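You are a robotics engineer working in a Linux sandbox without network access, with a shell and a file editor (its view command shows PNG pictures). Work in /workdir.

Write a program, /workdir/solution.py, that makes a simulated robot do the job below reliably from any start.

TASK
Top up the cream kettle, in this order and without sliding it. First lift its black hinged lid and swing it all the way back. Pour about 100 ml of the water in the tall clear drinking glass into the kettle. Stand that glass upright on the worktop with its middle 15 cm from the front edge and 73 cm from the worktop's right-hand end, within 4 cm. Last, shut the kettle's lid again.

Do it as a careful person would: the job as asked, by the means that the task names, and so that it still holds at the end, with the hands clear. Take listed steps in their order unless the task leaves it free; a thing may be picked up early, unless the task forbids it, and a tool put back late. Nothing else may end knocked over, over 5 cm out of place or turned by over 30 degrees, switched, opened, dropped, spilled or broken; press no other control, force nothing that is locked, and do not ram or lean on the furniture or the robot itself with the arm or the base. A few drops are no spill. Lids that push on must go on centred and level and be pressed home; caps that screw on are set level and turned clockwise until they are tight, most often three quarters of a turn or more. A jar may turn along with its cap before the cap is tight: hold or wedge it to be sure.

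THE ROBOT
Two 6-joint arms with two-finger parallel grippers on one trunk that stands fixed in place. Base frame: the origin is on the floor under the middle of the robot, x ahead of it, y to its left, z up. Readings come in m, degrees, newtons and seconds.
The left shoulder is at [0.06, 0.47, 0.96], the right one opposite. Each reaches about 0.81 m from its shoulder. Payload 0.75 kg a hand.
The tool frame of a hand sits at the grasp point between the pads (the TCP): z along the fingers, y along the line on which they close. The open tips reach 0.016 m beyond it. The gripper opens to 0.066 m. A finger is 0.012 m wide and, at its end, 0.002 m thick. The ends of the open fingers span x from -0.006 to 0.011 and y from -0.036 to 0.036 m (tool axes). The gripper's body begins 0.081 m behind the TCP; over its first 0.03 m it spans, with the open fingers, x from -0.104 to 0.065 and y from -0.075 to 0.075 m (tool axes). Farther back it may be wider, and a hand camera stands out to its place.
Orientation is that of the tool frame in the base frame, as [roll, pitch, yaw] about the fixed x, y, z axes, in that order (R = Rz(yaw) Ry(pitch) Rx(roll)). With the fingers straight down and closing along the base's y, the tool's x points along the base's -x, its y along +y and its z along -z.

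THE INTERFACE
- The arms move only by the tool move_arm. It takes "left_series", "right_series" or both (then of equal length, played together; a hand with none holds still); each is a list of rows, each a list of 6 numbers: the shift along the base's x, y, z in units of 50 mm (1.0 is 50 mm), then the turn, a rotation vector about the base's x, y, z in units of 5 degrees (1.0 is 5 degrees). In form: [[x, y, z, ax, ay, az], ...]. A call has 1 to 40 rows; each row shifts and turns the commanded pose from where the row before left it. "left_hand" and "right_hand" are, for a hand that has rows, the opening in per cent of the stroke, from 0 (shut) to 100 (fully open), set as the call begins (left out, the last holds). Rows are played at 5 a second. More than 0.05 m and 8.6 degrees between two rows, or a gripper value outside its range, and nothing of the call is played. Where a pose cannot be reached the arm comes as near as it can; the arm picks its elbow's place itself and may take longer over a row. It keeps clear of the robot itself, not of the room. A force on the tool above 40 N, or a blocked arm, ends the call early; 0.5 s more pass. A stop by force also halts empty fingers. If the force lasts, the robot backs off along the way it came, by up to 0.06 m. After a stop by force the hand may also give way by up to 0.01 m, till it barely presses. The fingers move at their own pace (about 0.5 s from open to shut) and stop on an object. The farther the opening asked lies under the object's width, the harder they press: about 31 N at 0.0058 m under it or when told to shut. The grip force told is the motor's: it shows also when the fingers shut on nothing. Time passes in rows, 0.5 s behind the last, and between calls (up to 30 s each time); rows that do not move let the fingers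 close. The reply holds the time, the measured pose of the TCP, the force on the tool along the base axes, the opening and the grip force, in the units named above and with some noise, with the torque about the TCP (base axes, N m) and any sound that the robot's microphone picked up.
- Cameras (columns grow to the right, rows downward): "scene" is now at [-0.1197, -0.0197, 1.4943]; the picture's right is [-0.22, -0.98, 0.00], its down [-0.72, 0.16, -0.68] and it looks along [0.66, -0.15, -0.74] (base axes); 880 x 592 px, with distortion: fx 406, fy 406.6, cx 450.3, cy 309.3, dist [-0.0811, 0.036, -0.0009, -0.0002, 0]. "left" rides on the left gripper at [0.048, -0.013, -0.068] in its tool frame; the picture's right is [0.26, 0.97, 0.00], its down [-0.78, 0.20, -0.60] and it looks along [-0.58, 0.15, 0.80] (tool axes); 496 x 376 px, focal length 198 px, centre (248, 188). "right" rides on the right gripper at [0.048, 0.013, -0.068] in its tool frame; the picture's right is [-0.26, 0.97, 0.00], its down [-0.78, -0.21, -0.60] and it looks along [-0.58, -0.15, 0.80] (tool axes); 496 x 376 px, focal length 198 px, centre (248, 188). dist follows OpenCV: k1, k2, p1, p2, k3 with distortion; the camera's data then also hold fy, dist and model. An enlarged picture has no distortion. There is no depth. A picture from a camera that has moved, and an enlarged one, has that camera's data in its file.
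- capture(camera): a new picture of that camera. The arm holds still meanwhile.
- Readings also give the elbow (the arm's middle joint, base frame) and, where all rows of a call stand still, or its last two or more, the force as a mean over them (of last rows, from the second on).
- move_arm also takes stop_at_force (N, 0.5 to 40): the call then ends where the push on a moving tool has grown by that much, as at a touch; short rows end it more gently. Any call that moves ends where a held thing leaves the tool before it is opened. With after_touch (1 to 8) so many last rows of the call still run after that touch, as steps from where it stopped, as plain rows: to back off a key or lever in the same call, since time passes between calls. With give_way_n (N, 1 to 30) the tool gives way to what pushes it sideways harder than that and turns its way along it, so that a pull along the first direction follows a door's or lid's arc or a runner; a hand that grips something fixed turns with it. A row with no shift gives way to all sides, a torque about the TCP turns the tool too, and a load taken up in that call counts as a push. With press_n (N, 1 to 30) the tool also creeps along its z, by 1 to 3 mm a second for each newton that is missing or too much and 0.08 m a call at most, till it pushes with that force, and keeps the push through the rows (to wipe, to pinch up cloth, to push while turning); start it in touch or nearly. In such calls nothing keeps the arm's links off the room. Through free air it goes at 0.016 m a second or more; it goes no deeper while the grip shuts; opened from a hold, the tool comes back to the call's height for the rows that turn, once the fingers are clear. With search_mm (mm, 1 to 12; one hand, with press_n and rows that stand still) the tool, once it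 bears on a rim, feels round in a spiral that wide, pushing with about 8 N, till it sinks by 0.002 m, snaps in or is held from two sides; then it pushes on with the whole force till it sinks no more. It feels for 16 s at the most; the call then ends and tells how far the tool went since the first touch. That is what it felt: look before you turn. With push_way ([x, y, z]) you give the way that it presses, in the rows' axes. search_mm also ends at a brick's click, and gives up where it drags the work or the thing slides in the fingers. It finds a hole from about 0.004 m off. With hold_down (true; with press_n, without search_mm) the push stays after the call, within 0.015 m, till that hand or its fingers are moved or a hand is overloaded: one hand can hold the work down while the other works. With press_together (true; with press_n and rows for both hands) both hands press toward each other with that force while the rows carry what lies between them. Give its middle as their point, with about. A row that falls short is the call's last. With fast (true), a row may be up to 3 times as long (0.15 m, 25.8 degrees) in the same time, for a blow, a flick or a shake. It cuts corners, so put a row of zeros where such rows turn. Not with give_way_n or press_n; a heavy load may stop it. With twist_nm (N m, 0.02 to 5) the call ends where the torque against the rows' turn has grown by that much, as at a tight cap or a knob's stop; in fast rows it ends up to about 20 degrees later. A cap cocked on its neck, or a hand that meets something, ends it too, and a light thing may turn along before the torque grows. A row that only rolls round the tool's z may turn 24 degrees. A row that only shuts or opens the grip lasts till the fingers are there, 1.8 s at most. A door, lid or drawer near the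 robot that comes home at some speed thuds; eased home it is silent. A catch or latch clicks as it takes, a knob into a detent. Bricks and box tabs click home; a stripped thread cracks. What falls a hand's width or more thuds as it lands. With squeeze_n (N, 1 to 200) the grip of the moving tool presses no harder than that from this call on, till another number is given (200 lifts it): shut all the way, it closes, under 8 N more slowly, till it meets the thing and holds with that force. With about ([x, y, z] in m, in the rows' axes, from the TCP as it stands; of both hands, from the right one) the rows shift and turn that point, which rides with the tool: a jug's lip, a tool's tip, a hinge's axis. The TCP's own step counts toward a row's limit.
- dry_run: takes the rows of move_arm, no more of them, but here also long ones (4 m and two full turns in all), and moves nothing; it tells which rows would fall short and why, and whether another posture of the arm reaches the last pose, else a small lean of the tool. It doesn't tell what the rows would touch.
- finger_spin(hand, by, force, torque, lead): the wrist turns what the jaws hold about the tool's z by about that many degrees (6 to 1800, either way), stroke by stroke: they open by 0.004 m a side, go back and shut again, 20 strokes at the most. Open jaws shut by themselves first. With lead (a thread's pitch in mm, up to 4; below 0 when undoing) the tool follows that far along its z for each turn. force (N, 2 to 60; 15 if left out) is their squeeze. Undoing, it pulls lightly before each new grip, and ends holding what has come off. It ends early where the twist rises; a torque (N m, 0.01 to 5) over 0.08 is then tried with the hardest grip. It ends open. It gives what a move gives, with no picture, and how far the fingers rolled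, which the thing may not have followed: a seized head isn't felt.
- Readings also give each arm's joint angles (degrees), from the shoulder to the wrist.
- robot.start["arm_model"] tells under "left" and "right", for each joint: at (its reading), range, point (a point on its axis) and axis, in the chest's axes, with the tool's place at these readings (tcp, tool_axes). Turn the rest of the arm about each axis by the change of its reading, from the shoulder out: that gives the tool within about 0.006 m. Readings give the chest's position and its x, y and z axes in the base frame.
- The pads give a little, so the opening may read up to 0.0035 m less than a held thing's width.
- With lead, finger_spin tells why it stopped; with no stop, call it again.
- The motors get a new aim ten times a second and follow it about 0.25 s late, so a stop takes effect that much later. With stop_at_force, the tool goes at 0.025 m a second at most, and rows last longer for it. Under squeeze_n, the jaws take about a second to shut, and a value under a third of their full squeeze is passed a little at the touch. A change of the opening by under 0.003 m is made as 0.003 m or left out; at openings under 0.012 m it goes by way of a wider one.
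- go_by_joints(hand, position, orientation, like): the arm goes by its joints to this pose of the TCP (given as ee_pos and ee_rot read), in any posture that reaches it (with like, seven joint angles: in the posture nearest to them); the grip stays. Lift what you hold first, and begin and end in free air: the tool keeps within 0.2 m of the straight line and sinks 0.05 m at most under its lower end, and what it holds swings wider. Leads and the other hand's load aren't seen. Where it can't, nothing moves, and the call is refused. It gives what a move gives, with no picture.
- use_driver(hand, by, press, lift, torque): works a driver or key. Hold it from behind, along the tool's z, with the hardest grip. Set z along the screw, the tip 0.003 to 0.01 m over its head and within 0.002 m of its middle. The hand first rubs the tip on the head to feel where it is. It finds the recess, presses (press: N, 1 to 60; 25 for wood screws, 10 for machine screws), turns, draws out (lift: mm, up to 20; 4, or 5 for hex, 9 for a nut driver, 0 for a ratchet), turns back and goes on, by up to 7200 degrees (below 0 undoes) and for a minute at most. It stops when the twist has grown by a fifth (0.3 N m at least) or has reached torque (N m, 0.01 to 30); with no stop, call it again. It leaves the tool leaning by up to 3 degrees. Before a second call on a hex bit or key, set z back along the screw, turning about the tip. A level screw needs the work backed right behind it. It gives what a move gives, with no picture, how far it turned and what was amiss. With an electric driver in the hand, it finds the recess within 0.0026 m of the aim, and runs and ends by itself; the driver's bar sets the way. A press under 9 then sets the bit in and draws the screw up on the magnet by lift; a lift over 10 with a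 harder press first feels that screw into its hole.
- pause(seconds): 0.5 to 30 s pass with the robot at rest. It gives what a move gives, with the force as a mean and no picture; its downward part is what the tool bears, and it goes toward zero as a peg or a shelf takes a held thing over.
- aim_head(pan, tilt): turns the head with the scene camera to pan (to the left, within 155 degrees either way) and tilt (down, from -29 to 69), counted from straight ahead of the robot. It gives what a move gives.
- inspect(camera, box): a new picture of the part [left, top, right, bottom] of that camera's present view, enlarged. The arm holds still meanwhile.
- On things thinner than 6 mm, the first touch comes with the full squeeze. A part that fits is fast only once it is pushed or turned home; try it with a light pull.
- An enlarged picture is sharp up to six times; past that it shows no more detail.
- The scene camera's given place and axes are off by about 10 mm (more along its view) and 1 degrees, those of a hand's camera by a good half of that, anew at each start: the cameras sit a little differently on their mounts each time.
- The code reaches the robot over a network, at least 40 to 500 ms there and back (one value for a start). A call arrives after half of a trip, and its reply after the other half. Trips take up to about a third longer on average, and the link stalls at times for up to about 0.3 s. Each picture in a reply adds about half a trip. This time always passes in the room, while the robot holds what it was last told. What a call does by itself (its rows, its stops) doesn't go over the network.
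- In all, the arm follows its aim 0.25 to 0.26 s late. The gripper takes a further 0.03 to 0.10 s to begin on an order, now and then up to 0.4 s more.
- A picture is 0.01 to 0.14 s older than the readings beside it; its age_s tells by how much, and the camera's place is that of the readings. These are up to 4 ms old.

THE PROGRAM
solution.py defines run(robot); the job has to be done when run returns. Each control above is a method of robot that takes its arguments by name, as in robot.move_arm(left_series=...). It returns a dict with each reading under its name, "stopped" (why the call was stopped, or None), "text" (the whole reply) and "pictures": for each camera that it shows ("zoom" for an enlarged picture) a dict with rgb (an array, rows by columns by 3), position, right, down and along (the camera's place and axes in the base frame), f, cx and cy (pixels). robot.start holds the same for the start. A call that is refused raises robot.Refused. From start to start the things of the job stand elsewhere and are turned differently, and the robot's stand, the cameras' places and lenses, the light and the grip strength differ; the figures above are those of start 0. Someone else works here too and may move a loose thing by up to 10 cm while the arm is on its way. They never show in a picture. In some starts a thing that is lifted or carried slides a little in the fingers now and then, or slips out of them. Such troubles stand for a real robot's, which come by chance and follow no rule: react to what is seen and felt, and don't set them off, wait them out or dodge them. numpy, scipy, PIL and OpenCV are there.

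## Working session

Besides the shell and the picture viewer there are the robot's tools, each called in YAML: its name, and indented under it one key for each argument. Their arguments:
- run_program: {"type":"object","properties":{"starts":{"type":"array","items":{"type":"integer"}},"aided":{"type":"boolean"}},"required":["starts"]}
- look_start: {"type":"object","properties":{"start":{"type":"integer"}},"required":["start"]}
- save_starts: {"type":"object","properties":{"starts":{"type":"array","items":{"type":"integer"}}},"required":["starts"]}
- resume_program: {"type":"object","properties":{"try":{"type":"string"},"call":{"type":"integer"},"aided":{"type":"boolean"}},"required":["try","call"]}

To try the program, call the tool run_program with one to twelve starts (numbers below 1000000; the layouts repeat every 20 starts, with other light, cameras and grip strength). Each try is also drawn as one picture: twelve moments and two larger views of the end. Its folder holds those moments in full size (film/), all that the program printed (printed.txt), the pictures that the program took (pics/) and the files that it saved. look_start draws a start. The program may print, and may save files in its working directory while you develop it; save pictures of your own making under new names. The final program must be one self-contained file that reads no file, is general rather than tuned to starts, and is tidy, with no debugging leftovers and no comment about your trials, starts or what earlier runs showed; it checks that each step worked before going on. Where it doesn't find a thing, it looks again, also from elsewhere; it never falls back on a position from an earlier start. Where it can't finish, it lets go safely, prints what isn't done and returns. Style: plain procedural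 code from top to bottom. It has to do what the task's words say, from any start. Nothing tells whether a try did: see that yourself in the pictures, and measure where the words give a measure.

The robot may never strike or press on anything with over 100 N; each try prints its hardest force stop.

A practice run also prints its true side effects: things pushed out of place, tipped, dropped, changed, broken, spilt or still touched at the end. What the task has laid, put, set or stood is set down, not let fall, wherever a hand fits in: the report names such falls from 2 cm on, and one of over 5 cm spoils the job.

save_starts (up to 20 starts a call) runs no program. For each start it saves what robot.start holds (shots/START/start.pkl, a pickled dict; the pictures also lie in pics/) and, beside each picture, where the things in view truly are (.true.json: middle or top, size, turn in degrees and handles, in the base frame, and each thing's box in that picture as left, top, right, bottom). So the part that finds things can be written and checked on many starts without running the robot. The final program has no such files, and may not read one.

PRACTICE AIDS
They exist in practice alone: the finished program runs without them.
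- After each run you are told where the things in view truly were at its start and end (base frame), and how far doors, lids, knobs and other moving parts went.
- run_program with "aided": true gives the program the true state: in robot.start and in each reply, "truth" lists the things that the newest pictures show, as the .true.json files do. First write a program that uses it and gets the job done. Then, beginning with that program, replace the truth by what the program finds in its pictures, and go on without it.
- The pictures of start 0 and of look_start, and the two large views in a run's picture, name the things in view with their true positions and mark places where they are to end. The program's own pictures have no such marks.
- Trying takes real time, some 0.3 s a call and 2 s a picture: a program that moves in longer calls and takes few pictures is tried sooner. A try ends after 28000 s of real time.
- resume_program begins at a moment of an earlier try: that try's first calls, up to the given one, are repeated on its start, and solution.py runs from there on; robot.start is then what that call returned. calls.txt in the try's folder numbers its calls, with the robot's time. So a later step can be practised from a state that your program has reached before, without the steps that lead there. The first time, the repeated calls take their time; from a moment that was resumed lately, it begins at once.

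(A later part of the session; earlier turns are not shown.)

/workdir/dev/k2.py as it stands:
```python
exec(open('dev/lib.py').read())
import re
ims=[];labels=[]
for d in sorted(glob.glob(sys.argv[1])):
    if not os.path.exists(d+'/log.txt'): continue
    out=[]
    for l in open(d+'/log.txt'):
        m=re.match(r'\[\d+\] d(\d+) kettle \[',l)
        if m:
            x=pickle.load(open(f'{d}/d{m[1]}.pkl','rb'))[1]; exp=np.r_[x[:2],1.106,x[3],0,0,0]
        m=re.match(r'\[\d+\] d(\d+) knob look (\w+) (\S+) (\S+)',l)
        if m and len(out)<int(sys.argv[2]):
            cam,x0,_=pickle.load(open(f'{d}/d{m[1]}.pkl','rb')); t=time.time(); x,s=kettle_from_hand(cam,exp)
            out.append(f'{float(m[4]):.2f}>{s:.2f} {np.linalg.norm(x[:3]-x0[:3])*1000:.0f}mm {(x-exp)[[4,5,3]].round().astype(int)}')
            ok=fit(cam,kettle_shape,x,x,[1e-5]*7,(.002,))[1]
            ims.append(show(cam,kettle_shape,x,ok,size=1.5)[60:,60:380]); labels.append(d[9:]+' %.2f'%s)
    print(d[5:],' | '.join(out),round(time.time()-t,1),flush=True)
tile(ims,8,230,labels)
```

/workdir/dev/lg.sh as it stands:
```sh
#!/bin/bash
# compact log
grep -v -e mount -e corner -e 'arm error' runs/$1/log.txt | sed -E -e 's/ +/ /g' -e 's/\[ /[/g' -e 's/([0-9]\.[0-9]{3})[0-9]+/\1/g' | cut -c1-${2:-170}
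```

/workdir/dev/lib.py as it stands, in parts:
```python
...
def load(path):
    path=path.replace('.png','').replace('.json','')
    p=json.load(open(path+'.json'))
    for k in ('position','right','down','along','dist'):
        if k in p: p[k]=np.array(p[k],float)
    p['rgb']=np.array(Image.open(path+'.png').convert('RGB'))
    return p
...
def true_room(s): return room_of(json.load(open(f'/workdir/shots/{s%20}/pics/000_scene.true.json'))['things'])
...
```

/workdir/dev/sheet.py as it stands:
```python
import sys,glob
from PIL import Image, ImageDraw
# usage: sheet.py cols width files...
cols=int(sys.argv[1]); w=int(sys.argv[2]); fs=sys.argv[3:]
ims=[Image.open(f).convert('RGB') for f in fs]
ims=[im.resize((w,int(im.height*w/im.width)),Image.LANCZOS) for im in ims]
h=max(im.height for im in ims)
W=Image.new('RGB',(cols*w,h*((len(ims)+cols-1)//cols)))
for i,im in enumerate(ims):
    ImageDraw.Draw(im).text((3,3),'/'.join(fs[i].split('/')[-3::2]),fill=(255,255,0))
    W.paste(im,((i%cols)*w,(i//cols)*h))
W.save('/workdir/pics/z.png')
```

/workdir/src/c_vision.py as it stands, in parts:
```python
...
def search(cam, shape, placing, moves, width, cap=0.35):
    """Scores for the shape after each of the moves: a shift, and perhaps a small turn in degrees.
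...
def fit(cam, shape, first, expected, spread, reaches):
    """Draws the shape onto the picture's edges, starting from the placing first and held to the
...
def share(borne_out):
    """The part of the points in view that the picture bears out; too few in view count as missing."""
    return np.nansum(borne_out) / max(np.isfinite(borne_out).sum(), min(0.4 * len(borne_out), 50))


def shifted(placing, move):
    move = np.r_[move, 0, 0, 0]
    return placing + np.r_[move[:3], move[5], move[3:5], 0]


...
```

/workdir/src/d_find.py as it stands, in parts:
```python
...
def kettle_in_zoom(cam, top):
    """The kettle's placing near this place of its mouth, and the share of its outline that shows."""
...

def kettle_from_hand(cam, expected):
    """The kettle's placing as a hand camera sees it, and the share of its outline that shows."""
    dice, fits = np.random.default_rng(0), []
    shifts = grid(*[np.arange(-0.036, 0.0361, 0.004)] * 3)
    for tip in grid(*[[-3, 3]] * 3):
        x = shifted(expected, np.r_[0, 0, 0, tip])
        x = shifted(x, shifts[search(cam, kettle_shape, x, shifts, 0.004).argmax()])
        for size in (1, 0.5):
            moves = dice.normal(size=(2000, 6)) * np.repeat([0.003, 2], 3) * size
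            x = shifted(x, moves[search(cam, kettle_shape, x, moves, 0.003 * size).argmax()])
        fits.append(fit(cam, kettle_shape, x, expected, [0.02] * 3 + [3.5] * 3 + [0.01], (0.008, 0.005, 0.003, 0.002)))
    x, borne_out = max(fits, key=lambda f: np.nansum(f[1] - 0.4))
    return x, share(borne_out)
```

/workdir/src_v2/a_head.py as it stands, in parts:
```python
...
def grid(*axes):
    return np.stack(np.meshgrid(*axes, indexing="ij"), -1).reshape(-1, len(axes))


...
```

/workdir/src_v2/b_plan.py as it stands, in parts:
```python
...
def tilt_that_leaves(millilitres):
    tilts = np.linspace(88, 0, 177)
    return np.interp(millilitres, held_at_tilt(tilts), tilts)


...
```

View /workdir/pics/z.png

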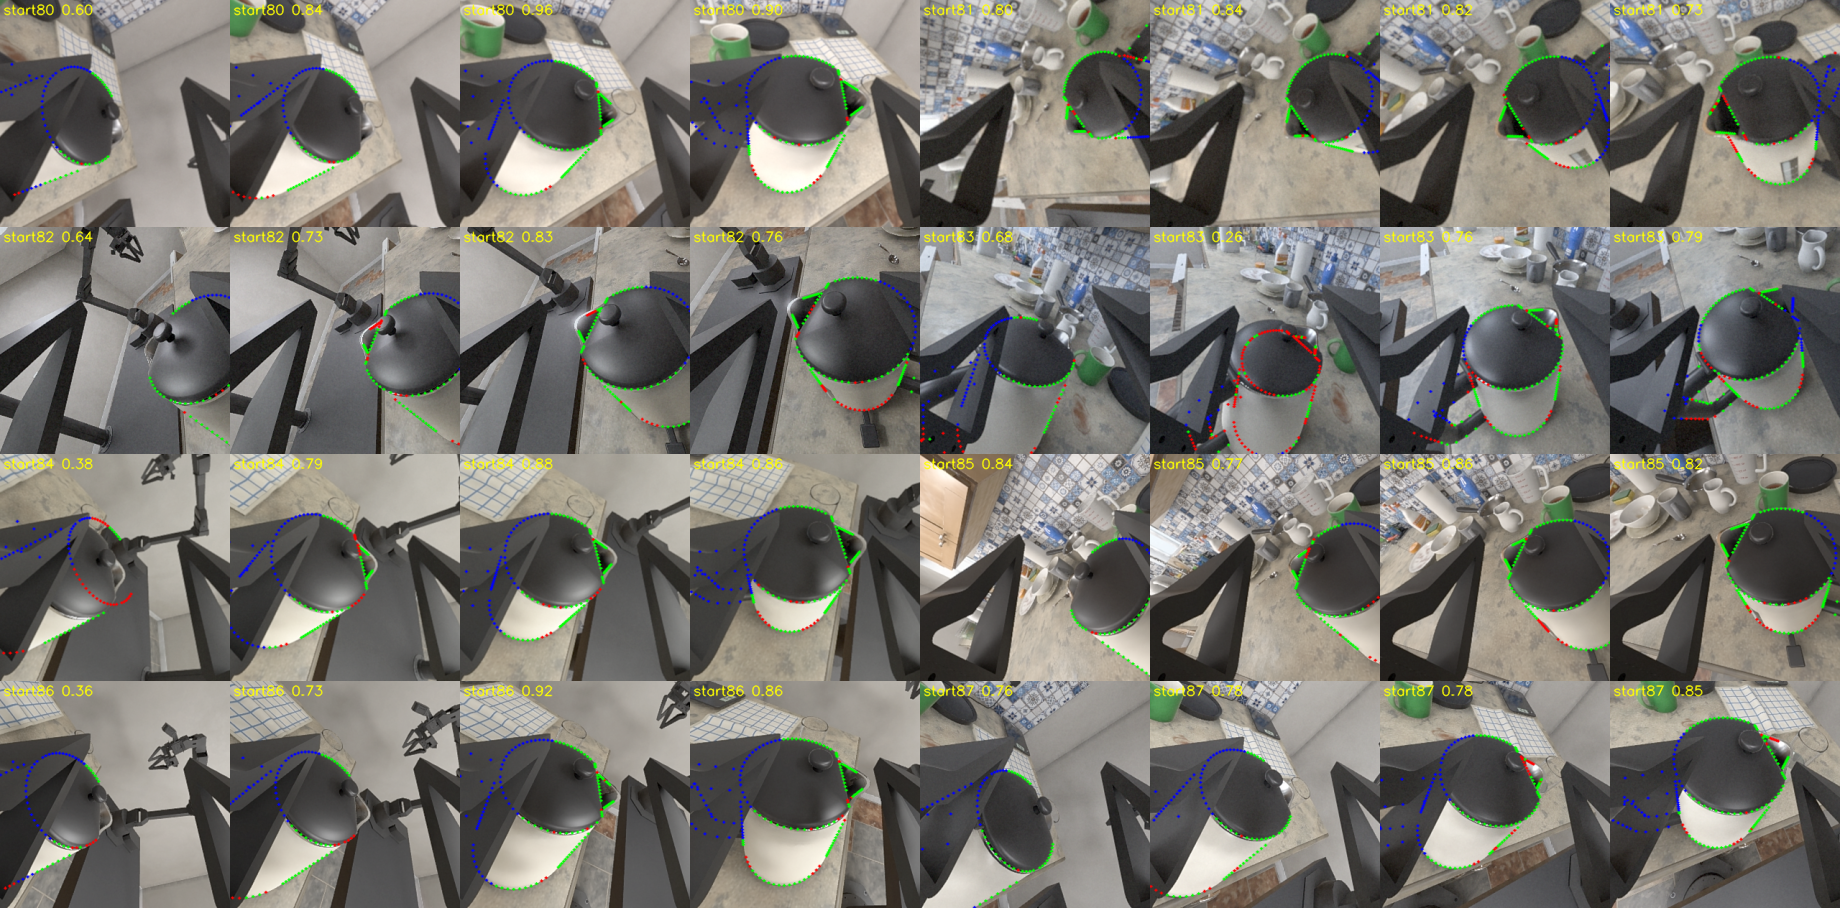

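```bash
cd /workdir && sed -i 's/    for tip in grid(\*\[\[-3, 3\]\] \* 3):/    for tip in [np.zeros(3), *grid(*[[-3, 3]] * 3)]:/' src/d_find.py && cat > dev/k3.py <<'EOF'
exec(open('dev/lib.py').read())
import re
for d in sorted(glob.glob(sys.argv[1])):
    if not os.path.exists(d+'/log.txt'): continue
    out=[]; T=true_room(int(d.split('start')[1]))
    for l in open(d+'/log.txt'):
        m=re.match(r'\[\d+\] d(\d+) kettle \[',l)
        if m:
            cam,x0,_=pickle.load(open(f'{d}/d{m[1]}.pkl','rb'))
            if 'rgb' not in cam: continue
            t=time.time(); x,s=kettle_in_zoom(cam,x0[:3]+[.002,-.002,1.106-x0[2]])
            out.append(f'{x[6]:.0f}{"!" if abs(x[6]-x0[6])>5 else ""}/{(x[3]-T["yaw"]+180)%360-180:.0f}/{s:.2f}')
    print(d[5:],' '.join(out),round(time.time()-t,1),flush=True)
EOF
(python3 dev/k2.py 'runs/01[89]*' 4 > /tmp/k2.txt; python3 dev/k2.py 'runs/020_start83' 4 >> /tmp/k2.txt) & python3 dev/k3.py 'runs/0[12][089]*' > /tmp/k3.txt; wait; sed -E 's/ \[[^]]*\]//g' /tmp/k2.txt; cat /tmp/k3.txt
```

```text
018_start60 0.68>0.70 0mm | 0.91>0.91 0mm | 0.91>0.92 0mm | 0.89>0.89 0mm 2.0
018_start63 0.82>0.84 1mm | 0.75>0.75 0mm | 0.76>0.77 0mm | 0.77>0.77 0mm 2.1
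018_start66 0.34>0.40 4mm | 0.77>0.78 0mm | 0.92>0.92 0mm | 0.93>0.93 0mm 2.2
018_start69 0.54>0.58 3mm | 0.75>0.81 0mm | 0.92>0.92 0mm | 0.90>0.90 0mm 2.0
018_start72 0.64>0.64 0mm | 0.78>0.79 0mm | 0.83>0.83 0mm | 0.85>0.85 0mm 2.1
018_start75 0.70>0.70 0mm | 0.77>0.83 1mm | 0.77>0.77 0mm | 0.82>0.83 0mm 2.1
018_start77 0.86>0.86 0mm | 0.50>0.74 12mm | 0.78>0.79 0mm | 0.81>0.81 0mm 2.2
019_start62 0.56>0.56 0mm | 0.69>0.69 0mm | 0.75>0.75 0mm | 0.77>0.78 0mm 2.0
019_start63 0.82>0.82 0mm | 0.73>0.73 1mm | 0.76>0.77 0mm | 0.74>0.74 0mm 2.1
019_start71 0.70>0.70 0mm | 0.73>0.73 0mm | 0.82>0.82 0mm | 0.77>0.77 0mm 2.2
019_start72 0.62>0.62 0mm | 0.80>0.81 0mm | 0.81>0.84 0mm | 0.85>0.86 0mm 2.2
019_start74 0.68>0.68 0mm | 0.42>0.80 13mm | 0.76>0.77 0mm | 0.84>0.85 0mm 2.2
019_start77 0.86>0.86 0mm | 0.47>0.73 7mm | 0.80>0.82 0mm | 0.81>0.81 0mm 2.3
020_start83 0.68>0.67 1mm | 0.68>0.26 37mm | 0.74>0.75 0mm | 0.78>0.78 0mm 2.1Traceback (most recent call last):
  File "/workdir/dev/k3.py", line 13, in <module>
    print(d[5:],' '.join(out),round(time.time()-t,1),flush=True)
                                                ^
NameError: name 't' is not defined. Did you mean: 'T'?
```

```bash
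cd /workdir && sed -i 's/    out=\[\]; T=/    t=time.time(); out=[]; T=/' dev/k3.py && (python3 dev/k3.py 'runs/0[12][089]*' > /tmp/k3.txt &) ; cat > dev/k4.py <<'EOF'
exec(open('dev/lib.py').read())
d='runs/020_start83'
x=pickle.load(open(f'{d}/d01.pkl','rb'))[1]; exp=np.r_[x[:2],1.106,x[3],0,0,0]
cam,x0,_=pickle.load(open(f'{d}/d04.pkl','rb')); print(x0-exp)
for w in (.003,.004,.006):
  shifts = grid(*[np.arange(-0.036, 0.0361, w)] * 3)
  for tip in [np.zeros(3), *grid(*[[-3, 3]] * 3)][::2]:
    x = shifted(exp, np.r_[0, 0, 0, tip]); s=search(cam, kettle_shape, x, shifts, w); print(w,tip,s.max().round(1),shifts[s.argmax()],search(cam,kettle_shape,x0,np.zeros((1,3)),w))
EOF
python3 dev/k4.py; sleep 240; cat /tmp/k3.txt
```

```text
[-0.012   0.0124  0.0032  3.4156  0.7707  0.4231  0.    ]
0.003 [0. 0. 0.] -0.7 [-0.012  0.012  0.003] [-8.739]
0.003 [-3 -3  3] -21.1 [ 0.003  0.024 -0.036] [-8.739]
0.003 [-3  3  3] -5.3 [ 0.006  0.024 -0.036] [-8.739]
0.003 [ 3 -3  3] -10.6 [-0.012  0.012  0.003] [-8.739]
0.003 [3 3 3] -12.3 [-0.009  0.012  0.   ] [-8.739]
0.004 [0. 0. 0.] 3.2 [ 0.008  0.024 -0.036] [-12.9]
0.004 [-3 -3  3] -13.2 [ 0.004  0.02  -0.032] [-12.9]
0.004 [-3  3  3] -3.2 [ 0.004  0.02  -0.032] [-12.9]
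0.004 [ 3 -3  3] -4.3 [ 0.004  0.024 -0.036] [-12.9]
0.004 [3 3 3] -3.8 [ 0.012  0.02  -0.036] [-12.9]
0.006 [0. 0. 0.] 8.3 [ 0.012  0.024 -0.036] [-18.1271]
0.006 [-3 -3  3] -5.3 [ 0.006  0.03  -0.036] [-18.1271]
0.006 [-3  3  3] 4.5 [ 0.006  0.024 -0.036] [-18.1271]
0.006 [ 3 -3  3] 6.0 [ 0.006  0.018 -0.036] [-18.1271]
0.006 [3 3 3] 7.0 [ 0.018  0.024 -0.036] [-18.1271]
010_start0  0.0
010_start1  0.0
018_start60 0/-0/0.86 83/-2/0.81 0/-2/0.88 82/-1/0.81 0/-1/0.87 1.2
018_start63 0/0/0.76 0/2/0.75 0/2/0.75 1.2
018_start66 0/0/0.93 83/-4/0.82 0/-3/0.95 0/-3/0.93 1.2
018_start69 0/-0/0.91 81/1/0.83 0/0/0.92 81/1/0.80 0/0/0.91 1.2
018_start72 0/1/0.85 0/2/0.85 0/3/0.84 1.2
018_start75 0/1/0.85 83/-5/0.82 0/-4/0.82 83/-4/0.83 0/-2/0.85 1.2
018_start77 0/0/0.77 81/2/0.80 0/2/0.77 0/2/0.77 1.1
019_start62 0/-0/0.90 83/-1/0.88 0/-1/0.89 83/-1/0.87 0/-1/0.90 83/-1/0.87 0/-1/0.90 1.2
019_start63 0/0/0.75 0/0/0.74 81/1/0.70 0/1/0.75 81/1/0.68 0/1/0.75 1.2
019_start71 0/-0/0.88 82/-2/0.84 0/-2/0.89 82/-2/0.84 0/-3/0.89 83/-2/0.83 0/-2/0.88 1.1
019_start72 0/1/0.87 83/0/0.79 0/1/0.85 83/1/0.81 0/2/0.85 83/1/0.80 0/2/0.86 1.2
019_start74 0/0/0.83 83/1/0.78 0/2/0.85 83/2/0.79 0/3/0.86 83/4/0.76 0/4/0.85 1.2
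019_start77 0/0/0.77 81/0/0.79 0/0/0.75 81/1/0.79 0/1/0.72 81/2/0.82 0/2/0.77 1.1
020_start80 0/-0/0.87 83/1/0.79 83/1/0.79 83/1/0.79 83/1/0.78 0/1/0.86 1.2
020_start81 0/-0/0.86 83/-0/0.78 83/-0/0.78 0/-0/0.82 1.2
020_start82 0/-0/0.89 83/-1/0.87 83/-1/0.86 83/-1/0.86 0/-1/0.90 1.1
020_start83 0/0/0.75 82/2/0.69 82/2/0.69 83/2/0.66 82/2/0.70 82/2/0.70 1.1
020_start84 0/-0/0.94 83/1/0.83 83/1/0.83 83/1/0.82 83/1/0.82 0/1/0.94 1.2
020_start85 0/-1/0.85 83/-2/0.77 83/-2/0.77 83/-2/0.77 83/-2/0.77 0/-2/0.82 1.1
020_start86 0/0/0.95 83/-1/0.84 83/-1/0.84 83/-1/0.84 83/-1/0.84 1.1
020_start87 0/0/0.83 83!/2/0.80 83!/2/0.82 0/2/0.83 83!/5/0.78 83/6/0.82 83/6/0.82 83/6/0.81 83/6/0.82 0/6/0.85 1.1
```

```bash
cd /workdir && python3 - <<'EOF'
s=open('src/d_find.py').read()
old=s[s.index('def kettle_from_hand('):]
new='''def kettle_from_hand(cam, expected, last):
    """The kettle's placing as a hand camera sees it, and the share of its outline that shows.
    It is sought near where it last seemed to be, and all round the expected placing."""
    dice, fits = np.random.default_rng(0), []
    shifts = grid(*[np.arange(-0.036, 0.0361, 0.004)] * 3)
    leanings = [shifted(expected, np.r_[0, 0, 0, tip]) for tip in [np.zeros(3), *grid(*[[-3, 3]] * 3)]]
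    for x in [last] + [shifted(x, shifts[search(cam, kettle_shape, x, shifts, 0.004).argmax()]) for x in leanings]:
        for size in (1, 0.5):
            moves = dice.normal(size=(2000, 6)) * np.repeat([0.003, 2], 3) * size
            x = shifted(x, moves[search(cam, kettle_shape, x, moves, 0.003 * size).argmax()])
        fits.append(fit(cam, kettle_shape, x, expected, [0.02] * 3 + [3.5] * 3 + [0.01], (0.008, 0.005, 0.003, 0.002)))
    x, borne_out = max(fits, key=lambda f: np.nansum(f[1] - 0.4))
    return x, share(borne_out)
'''
s=s.replace(old,new)
open('src/d_find.py','w').write(s)
s=open('dev/k2.py').read()
s=s.replace("exp=np.r_[x[:2],1.106,x[3],0,0,0]","x=exp=np.r_[x[:2],1.106,x[3],0,0,0]").replace("kettle_from_hand(cam,exp)","kettle_from_hand(cam,exp,x)")
open('dev/k2.py','w').write(s)
EOF
python3 dev/k2.py 'runs/020_start8[3467]' 4 | sed -E 's/ \[[^]]*\]//g'
python3 dev/sheet.py 4 450 runs/020_start83/d{18,24,30}*level.jpg runs/020_start80/d23*.jpg runs/020_start81/d18*.jpg runs/020_start85/d{26,32,38,52}*level.jpg runs/020_start84/d18*.jpg runs/020_start82/d{18,24}*.jpg
```

```text
020_start83 0.68>0.71 8mm | 0.68>0.63 2mm | 0.74>0.75 0mm | 0.78>0.78 0mm 1.9
020_start84 0.38>0.50 23mm | 0.79>0.81 0mm | 0.89>0.89 0mm | 0.85>0.86 0mm 1.9
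020_start86 0.34>0.38 6mm | 0.67>0.75 3mm | 0.92>0.92 0mm | 0.86>0.86 0mm 1.9
020_start87 0.68>0.78 2mm | 0.39>0.78 7mm | 0.41>0.78 7mm | 0.61>0.85 2mm 1.8
```

View /workdir/pics/z.png

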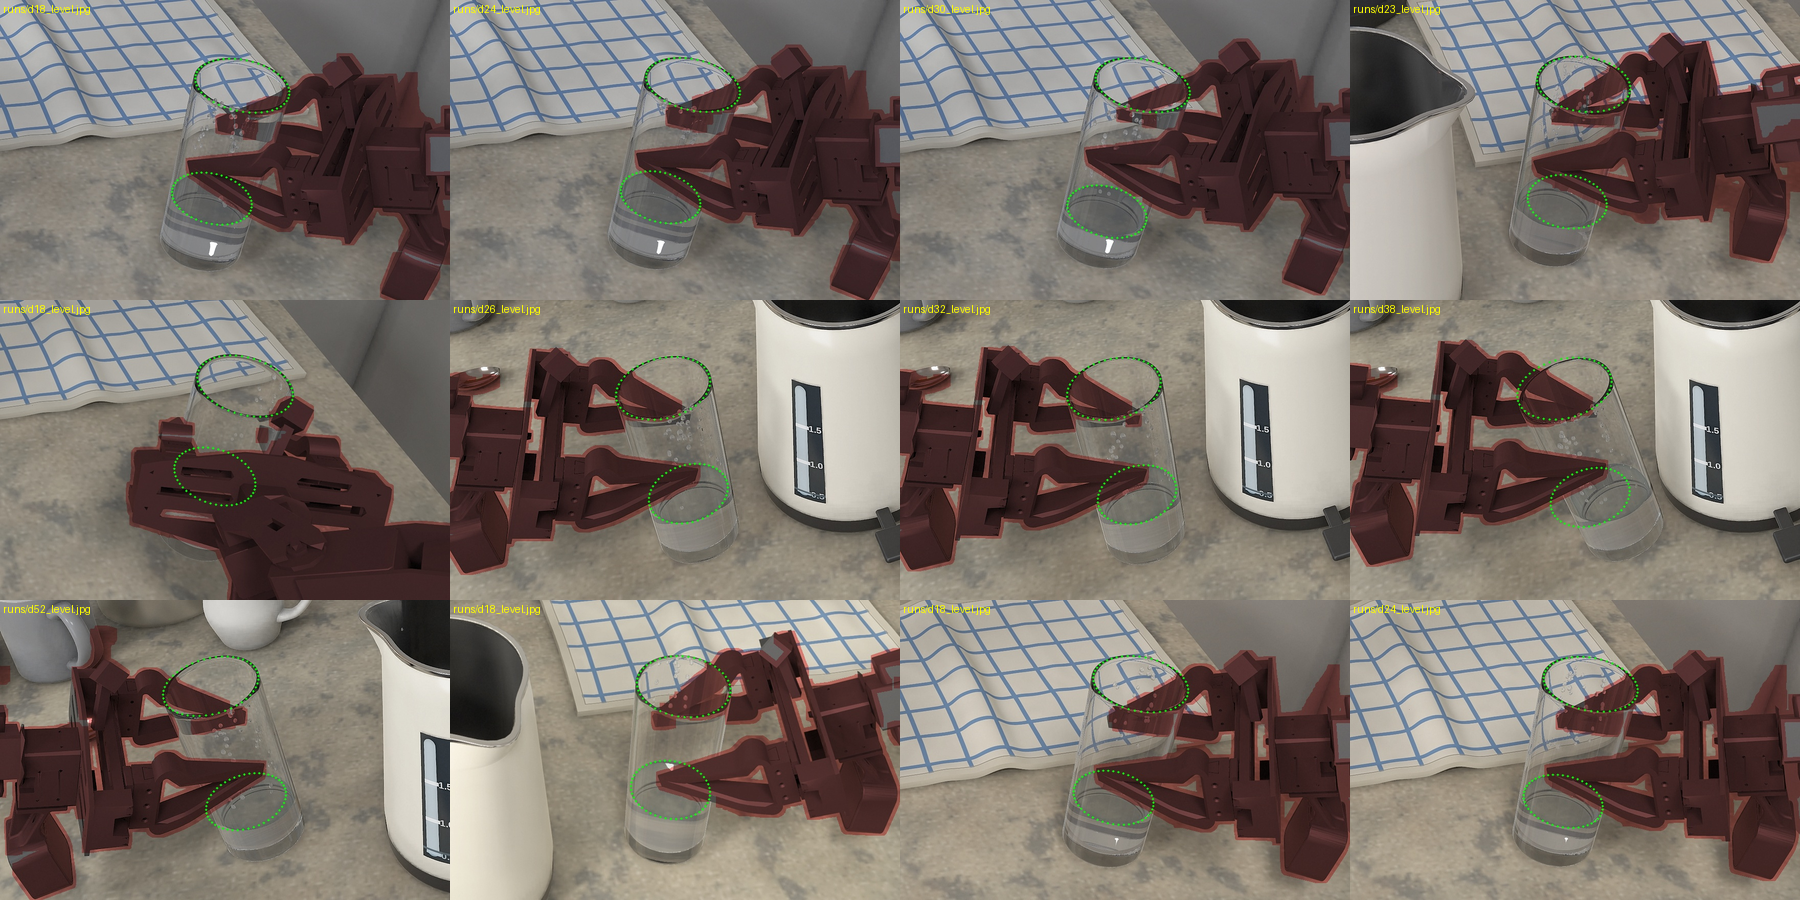

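```bash
cd /workdir && for s in 83 85; do bash dev/lg.sh 020_start$s 150 | grep -E "held|tilt|pour plan|glass grip|near|down"; done; for f in runs/01[34]*/log.txt; do echo $f $(grep -E "tilt |level|STEP" $f | cut -c1-70 | tr '\n' ' ' | cut -c1-330); done
```

```text
[53] glass grip 0.06 33.3
[54] d12 held right [-1.641 1.281 0. ] [0. -0. 0.] 0.969 0.06
[55] pour plan 3.669 [77.504 -0.628 1.442 0.02 0.007 0.063 0.042 0.072 0.018 ]
[58] d14 held right [2.571 1.600 4.924] [1.310 -0.854 0.007] 0.881 0.06
[62] tilt 78.561 reached 78.386 [0.001 0.000 0.000] 
[65] d16 held right [-4.335 -1.375 -4.783] [-0.515 -0.626 0.001] 0.909 0.06
[67] d17 held right [-0.580 0.071 -0.973] [-0.069 -0.275 0.001] 0.909 0.06
[67] pour plan 5.562 [79.938 -0.260 4.576 0.02 0.019 0.060 0.012 0.074 0.031]
[70] d20 held right [2.340 3.023 3.722] [0.713 -0.516 0.003] 0.805 0.06
[74] tilt 80.146 reached 79.992 [0.001 0.001 0.000] 
[77] d22 held right [-5.863 -2.440 -6.107] [0.443 0.789 0.007] 0.966 0.061
[79] d23 held right [-0.759 0.211 -1.272 ] [0.241 -0.309 0.000] 0.929 0.061
[79] pour plan -0.602 [79.222 -0.473 2.090 0.02 0.005 0.058 0.020 0.08 0.017]
[82] d26 held right [1.790 3.655 2.317] [0.236 0.747 -0.008 ] 0.805 0.061
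[86] tilt 81.946 reached 82.014 [0.002 -0.000 0.000] 
[89] d28 held right [-4.871 -3.453 -3.670] [0.265 -1.014 -0.002] 0.966 0.061
[91] d29 held right [-0.299 0.096 -0.578] [0.193 -0.007 0.003 ] 0.933 0.061
[93] d31 held right [-0.009 -0.151 0.076] [0.331 -0.466 -0.007] 0.929 0.061
[95] d32 held right [0.002 0.440 -0.508] [0.052 0.289 -0.000] 0.968 0.061
[96] near [-0.000 -0.000 0.003 ] [-1.5, 1.2, 3.4]
[97] down [0.000 0.000 0.002] [-3.0, 2.1, -3.0]
[115] glass grip 0.06 32.7
[116] d38 held right [0.007 -2.119 0. ] [0. -0. 0.] 0.95 0.06
[118] STOPPED move_arm stopped in row 12 (right hand): the held thing left the tool; the commanded pose is now the measured one
[119] d39 TROUBLE the right arm was stopped: stopped in row 12 (right hand): the held thing left the tool; the commanded pose is now the measured one
[54] glass grip 0.06 32.8
[55] d12 held right [0.151 0.811 0. ] [-0. 0. 0.] 0.976 0.06
[58] d13 held right [-12.535 -8.138 -16.949] [1.096 0.186 0.004] 0.706 0.06
[61] d14 held right [-0.708 -0.468 -0.994] [0.263 0.259 -0.002] 0.719 0.06
[62] near [0.000 0.000 0.010] [-1.2, 4.4, 5.1]
[63] down [0.000 0.001 0.010] [-2.1, -8.7, -1.6]
[82] glass grip 0.061 32.6
[83] d20 held left [-5.056 -3.860 0. ] [-0. 0. 0.] 1.0 0.061
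[84] pour plan 14.042 [-73.229 1. 18.868 0.007 0.001 0.070 0.125 0.079 0.086]
[87] d22 held left [-1.572 1.087 -3.336] [-0.099 -0.799 0.003] 0.795 0.061
[91] tilt 79.505 reached 79.32 [0.002 -0.003 -0.008] 
[94] d24 held left [0.619 0.190 0.743] [-0.566 -0.440 0.004] 1.0 0.061
[96] d25 held left [-0.114 0.282 -0.121] [-0.644 -0.572 -0.001] 0.923 0.061
[96] pour plan 14.291 [-59.501 0.725 13.677 0.004 -0.000 0.075 0.110 0.032 0.072]
[99] d28 held left [-2.142 -2.458 -6.435] [-0.095 0.214 0.003] 0.605 0.061
[103] tilt 80.943 reached 80.951 [0. -0.001 0.001] 
[106] d30 held left [4.175 1.426 5.248 ] [-0.507 0.053 0.005] 0.963 0.061
[108] d31 held left [-0.301 0.072 -0.360] [-0.021 -0.417 0. ] 0.96 0.061
[108] pour plan 14.35 [-60.876 0.857 13.044 0.006 0.001 0.075 0.110 0.027 0.066]
[111] d34 held left [-1.757 -2.494 -5.321] [0.050 0.258 0.003 ] 0.564 0.061
[115] tilt 82.359 reached 82.714 [0.001 0.000 -0.001] 
[118] d36 held left [1.320 7.488 3.336] [-0.155 0.847 -0.002] 0.542 0.061
[120] d37 held left [-0.173 -0.455 -0.287] [0.044 0.434 -0.001] 0.696 0.061
[122] d39 held left [-3.366 -0.910 -4.753] [-0.556 0.611 0.013 ] 0.708 0.061
[125] d40 held left [-0.207 -0.648 -0.479] [-0.533 -0.110 -0.001] 0.826 0.061
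[126] near [0.000 -0.000 0.007] [3.1, 1.9, 4.6]
[127] down [0.001 -0.002 0.006] [-3.4, -0.9, -2.1]
[142] glass grip 0.061 31.9
[143] d46 held left [-3.557 -0.911 0. ] [-0. -0. 0.] 0.963 0.061
[144] pour plan 14.313 [-60.774 0.249 14.739 0.004 0.002 0.076 0.082 0. 0.068]
[147] d48 held left [-1.928 -2.258 -5.643] [0.708 1.506 0.040] 0.979 0.061
[151] tilt 82.359 reached 82.985 [0.001 -0.002 0.001] 
[154] d50 held left [2.947 4.076 5.351] [-0.349 -0.126 0.010] 0.862 0.061
[157] d51 held left [-0.063 0.218 -0.052 ] [-0.689 -0.149 -0.004] 0.923 0.061
[159] d53 held left [-2.624 0.432 -3.294] [-0.427 -0.090 0.006] 0.917 0.061
[161] d54 held left [-0.245 -0.322 -0.366 ] [-1.038 -0.271 0.000] 1.0 0.061
[162] near [-0.000 -0.000 0.003] [2.3, 0.9, 2.5]
[163] down [0.000 -0.000 0.003 ] [0.5, 0.3, -1.6]
runs/013_start1/log.txt [10] STEP poured 0.0 lid 0 to goal [-0.0451 -0.5069 0. ] [26] STEP poured -0.024 lid 82 to goal [-0.045 -0.507 0. ] [52] STEP poured 1.205 lid 82 to goal [-0.0819 -0.0799 0. ] [70] tilt 73.963 reached 73.909 [ 0. -0.0006 0.0027] [] [75] d23 level 0.821 likely 114.601 seen 109.043 [81] tilt 76.043 reached 75.862 [
runs/013_start2/log.txt [10] STEP poured 0.0 lid 0 to goal [ 0.0194 -0.5284 0. ] [27] STEP poured 0.011 lid 82 to goal [ 0.0193 -0.5283 0. ] [47] tilt 76.493 reached 76.285 [-0.0005 0.0001 0.0011] [] [52] d15 level 0.818 likely 92.246 seen 101.305 [58] tilt 80.267 reached 80.073 [0.0017 0.0012 0.0012] ['heard: click' [63] d20 level 0.771 like
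runs/014_start20/log.txt [10] STEP poured 0.0 lid 0 to goal [ 0.0091 -0.4012 0. ] [27] STEP poured -0.046 lid 81 to goal [ 0.0091 -0.4011 0. ] [47] tilt 77.082 reached 77.078 [0.0002 0.0011 0.003 ] [] [52] d17 level 0.522 likely 84.968 seen 84.335 [65] STEP poured 94.636 lid 82.0 to goal [-0.1015 0.0341 0. ] [77] STEP poured 94.801 lid 82.0
runs/014_start22/log.txt [10] STEP poured 0.0 lid 0 to goal [ 0.0192 -0.5278 0. ] [31] STEP poured -0.17 lid 0 to goal [ 0.0189 -0.5276 0. ] [50] STEP poured -0.052 lid 0 to goal [ 0.0192 -0.5277 0. ] [70] STEP poured -0.155 lid 0 to goal [ 0.0189 -0.5276 0. ]
runs/014_start23/log.txt [10] STEP poured 0.0 lid 0 to goal [-0.0293 -0.5235 0. ] [27] STEP poured -0.082 lid 82.0 to goal [-0.0296 -0.5234 0. ] [45] tilt 81.375 reached 81.236 [ 0.002 0.0029 -0.001 ] [] [50] d17 level 0.667 likely 49.181 seen 66.186 [57] tilt 83.416 reached 83.676 [0.001 0.0009 0.0022] [] [62] d23 level 0.611 likely 46.016 s
runs/014_start26/log.txt [10] STEP poured 0.0 lid 0 to goal [ 0.0176 -0.4212 0. ] [25] STEP poured -0.005 lid 0 to goal [ 0.0177 -0.4212 0. ] [42] STEP poured -0.068 lid 82.0 to goal [ 0.0175 -0.4212 0. ] [55] STEP poured -0.047 lid 82.0 to goal [ 0.0175 -0.4211 0. ] [67] STEP poured -0.05 lid 82.0 to goal [ 0.0176 -0.4211 0. ]
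runs/014_start28/log.txt [10] STEP poured 0.0 lid 0 to goal [ 0.0328 -0.4488 0. ] [27] STEP poured 0.012 lid 82.0 to goal [ 0.0328 -0.4488 0. ] [40] STEP poured -0.058 lid 82.0 to goal [ 0.0328 -0.4489 0. ] [52] STEP poured -0.059 lid 82.0 to goal [ 0.0328 -0.4489 0. ] [64] STEP poured -0.018 lid 82.0 to goal [ 0.0329 -0.449 0. ]
runs/014_start32/log.txt [10] STEP poured 0.0 lid 0 to goal [ 0.0363 -0.5011 0. ] [27] STEP poured 0.001 lid 82.0 to goal [ 0.0364 -0.5011 0. ] [40] STEP poured -0.023 lid 82.0 to goal [ 0.0363 -0.5011 0. ] [58] tilt 78.669 reached 78.791 [-0.0008 0.0016 0.0018] [] [63] d22 level 0.929 likely 69.684 seen 71.913 [76] STEP poured 91.076 lid
runs/014_start33/log.txt [10] STEP poured 0.0 lid 0 to goal [ 0.0211 -0.3689 0. ] [27] STEP poured -0.033 lid 0 to goal [ 0.021 -0.3688 0. ] [40] STEP poured -0.024 lid 0 to goal [ 0.021 -0.3689 0. ] [58] STEP poured -0.093 lid 73 to goal [ 0.0209 -0.3688 0. ] [84] STEP poured 1.644 lid 73 to goal [-0.0812 -0.0066 0. ]
runs/014_start36/log.txt [10] STEP poured 0.0 lid 0 to goal [ 0.0167 -0.3873 0. ] [27] STEP poured -0.028 lid 82 to goal [ 0.0166 -0.3873 0. ] [54] STEP poured 1.417 lid 82 to goal [-0.0807 -0.0203 0. ] [71] tilt 80.47 reached 80.755 [ 0.0008 -0.0011 0.0017] [] [76] d25 level 0.304 likely 53.076 seen 53.132 [89] STEP poured 92.634 lid 82 to
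```

```bash
cd /workdir && cat > dev/p1.py <<'EOF'
exec(open('dev/lib.py').read())
import re
for f in sorted(glob.glob(sys.argv[1]+'/log.txt')):
    vol=None;out=[];hand=''
    for l in open(f):
        m=re.search(r'glass \[.*\] \S+ \S+ (\S+)$',l)
        if m and 'look' not in l:
            vol=float(m[1])
            if out and out[-1][0]=='t': out.append(f'STAND {vol:.0f} lag {last-tilt_that_leaves(vol):.1f}')
        m=re.search(r'held (\w+)',l)
        if m: hand=m[1]
        m=re.search(r'tilt (\S+) reached (\S+)',l)
        if m: last=float(m[2]); out.append(f't{last:.1f}({hand[0]},from {vol:.0f})')
        m=re.search(r'level (\S+) likely (\S+) seen (\S+)',l)
        if m and float(m[1])>.45: out[-1]+=f'[hand lag {last-tilt_that_leaves(float(m[3])):.1f}]'
    if out: print(f[5:-8],*out)
EOF
python3 dev/p1.py 'runs/0*'; python3 dev/sheet.py 4 450 runs/020_start83/d{15,21,27}*.jpg runs/020_start80/*pouring.jpg runs/020_start85/*pouring.jpg
```

```text
Traceback (most recent call last):
  File "/workdir/dev/p1.py", line 8, in <module>
    vol=float(m[1])
ValueError: could not convert string to float: '0.3]'
```

```bash
cd /workdir && sed -i "s/m=re.search(r'glass \\\\\[.\*\\\\\] \\\\S+ \\\\S+ (\\\\S+)\$',l)/m=re.search(r'd\\\\d+ glass \\\\[.*\\\\] \\\\S+ \\\\S+ ([0-9.]+)\$',l)/" dev/p1.py && grep -n "re.search" dev/p1.py | head -1; python3 dev/p1.py 'runs/0*'
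```

```text
6:        m=re.search(r'd\d+ glass \[.*\] \S+ \S+ ([0-9.]+)$',l)
010_start0 t75.9(r,from 161)[hand lag -1.9] t78.2(r,from 161)[hand lag 0.1] t79.5(r,from 161)[hand lag 0.8] STAND 77 lag 1.6
013_start1 t73.9(l,from 188)[hand lag -0.6] t75.9(l,from 188)[hand lag -0.7] STAND 97 lag 0.0
013_start2 t76.3(r,from 165)[hand lag 1.0] t80.1(r,from 165)[hand lag 0.2] STAND 67 lag 1.0
014_start20 t77.1(r,from 182)[hand lag -0.1] STAND 87 lag 0.3
014_start23 t81.2(r,from 145)[hand lag 2.0] t83.7(r,from 145)[hand lag 1.2] STAND 45 lag 1.9
014_start32 t78.8(r,from 168)[hand lag 0.3] STAND 77 lag 0.8
014_start36 t80.8(l,from 151) STAND 60 lag 0.8
020_start80 t79.8(r,from 156) STAND 67 lag 0.8
020_start81 t77.4(r,from 176) STAND 88 lag 0.6
020_start82 t78.9(r,from 168)[hand lag 1.4] t80.0(r,from 168)[hand lag 1.4] STAND 72 lag 1.5
020_start83 t78.4(r,from 169)[hand lag 1.6] t80.0(r,from 169)[hand lag 3.4] t82.0(r,from 169)[hand lag 1.2] STAND 56 lag 1.6
020_start84 t76.9(r,from 185)[hand lag 0.9] STAND 99 lag 1.3
020_start85 t79.3(l,from 159)[hand lag 1.4] t81.0(l,from 159)[hand lag 2.9] t82.7(l,from 159) STAND 81 lag 5.3 t83.0(l,from 81) STAND 52 lag 2.1
020_start87 t80.0(r,from 160)[hand lag 1.3] STAND 72 lag 1.4
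```

View /workdir/pics/z.png

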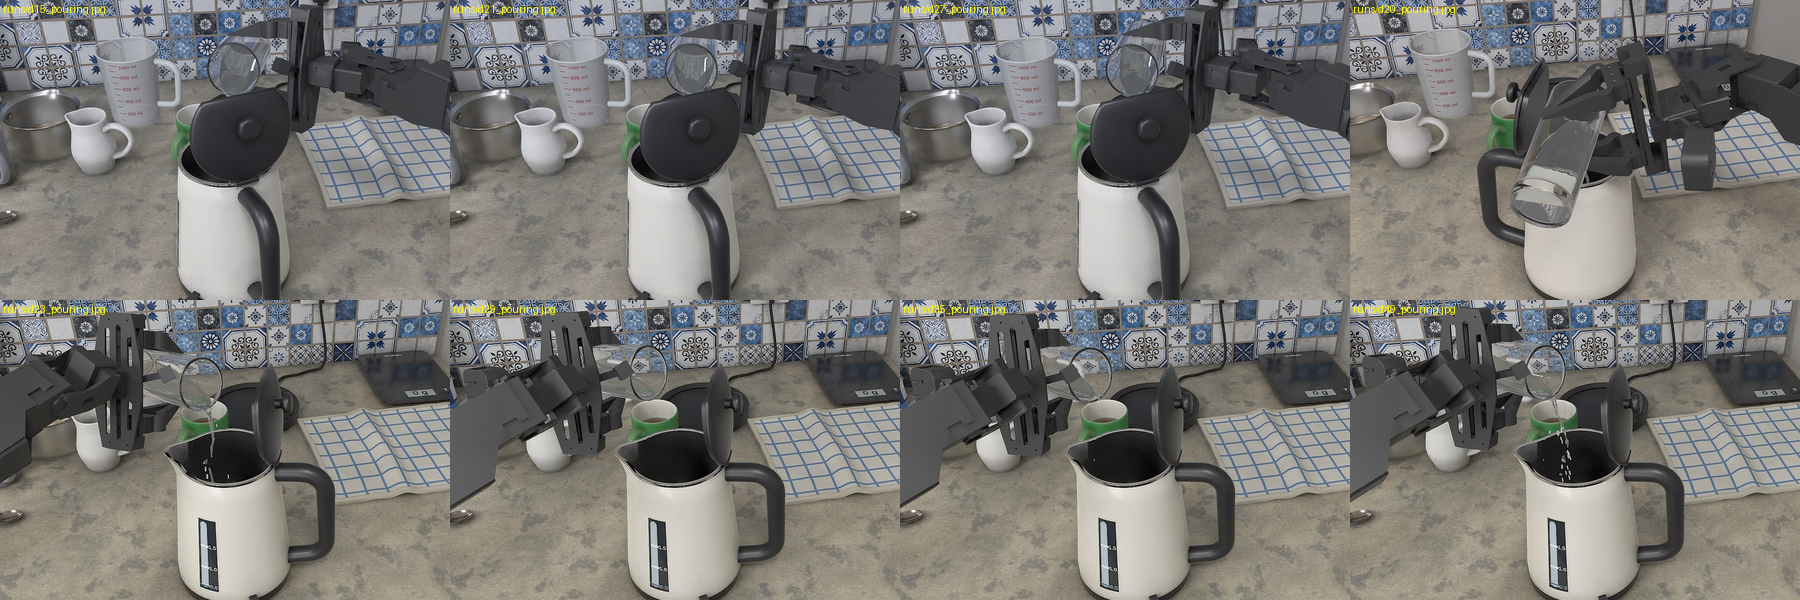

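```bash
cd /workdir; cat dev/x_slip.py | head -40; cut -c1-150 runs/021_start83/log.txt | head -30; python3 dev/sheet.py 4 450 $(ls runs/021_start83/d*.jpg | sed -n '1p;3p;5p;7p;9p;11p;13p;19p')
```

```text
def run(robot):
    bot = {"robot": robot, "now": robot.start, "heard": "", "head": np.zeros(6), "grip": ('right', -1, 0), "play": {hand: np.zeros(6) for hand in HANDS}}
    hand = 'right'
    room = dict(kettle=np.array([.499, -.05, .91]), yaw=-163.2, lid=82, edge=.34, end=-.58, glass=None)
    hold = side_hold(); foot = np.array([.416, .13, .91])
    axes = turn(Z, azimuth_at(room, bot["grip"], foot))
    p, R = plan_route(room, hand, 0, pose(bot, hand), carrying(hold, foot + Z * LIFT, axes), loaded_balls(hold), balls_of(bot, 'left'))
    print((p + R @ hold[0])[::6].round(3).tolist())
    def shot(): dbg('s', bot['now']['clock'], pose(bot, hand)[0], width(bot, hand), bot['now']['right_grasp_force'], bot['heard'], pic=(call(bot, "capture", camera=hand)["pictures"][hand], None, None))
    shot()
    for _ in range(WAIT):
        call(bot, 'pause', seconds=2); shot()
    for k in range(1, 58, 4):
        st = play(bot, hand, p[k:k + 4], R[k:k + 4], .022, 6); shot()
        if st: print(bot['now']['text'][:600]); break
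WAIT = 3
[1] d01 s 219.8 [ 0.4652 -0.3769  1.0344] 0.06 32.9 
[3] d02 s 223.5 [ 0.466  -0.3761  1.0362] 0.06 32.2 
[5] d03 s 226.5 [ 0.4661 -0.376   1.0373] 0.06 32.3 
[7] d04 s 229.4 [ 0.4665 -0.3761  1.0383] 0.06 32.6 
[9] d05 s 231.6 [ 0.4393 -0.3387  1.0395] 0.06 32.9 
[11] d06 s 233.8 [ 0.4127 -0.2977  1.041 ] 0.06 32.1 
[13] d07 s 235.5 [ 0.3862 -0.269   1.0488] 0.06 31.9 
[15] d08 s 237.7 [ 0.3548 -0.2329  1.0588] 0.06 32.9 
[17] d09 s 240.0 [ 0.3277 -0.2028  1.0724] 0.058 33.4 
[19] d10 s 241.7 [ 0.3033 -0.1758  1.0854] 0.058 33.0 
[21] d11 s 243.5 [ 0.2807 -0.147   1.0971] 0.058 32.7 
[23] d12 s 245.3 [ 0.2667 -0.1194  1.1088] 0.058 33.1 
[25] d13 s 247.1 [ 0.2573 -0.088   1.1165] 0.058 32.7 
[27] d14 s 248.8 [ 0.2586 -0.0593  1.117 ] 0.058 33.0 
[29] d15 s 250.6 [ 0.2666 -0.0269  1.1157] 0.058 33.7 
[31] d16 s 252.8 [0.2899 0.0106 1.1025] 0.058 32.9 
[33] d17 s 255.0 [0.322  0.0516 1.0861] 0.058 33.0 
[35] d18 s 257.3 [0.3733 0.0912 1.0688] 0.058 32.9 
[37] d19 s 259.7 [0.419  0.1283 1.0659] 0.058 32.5 
```

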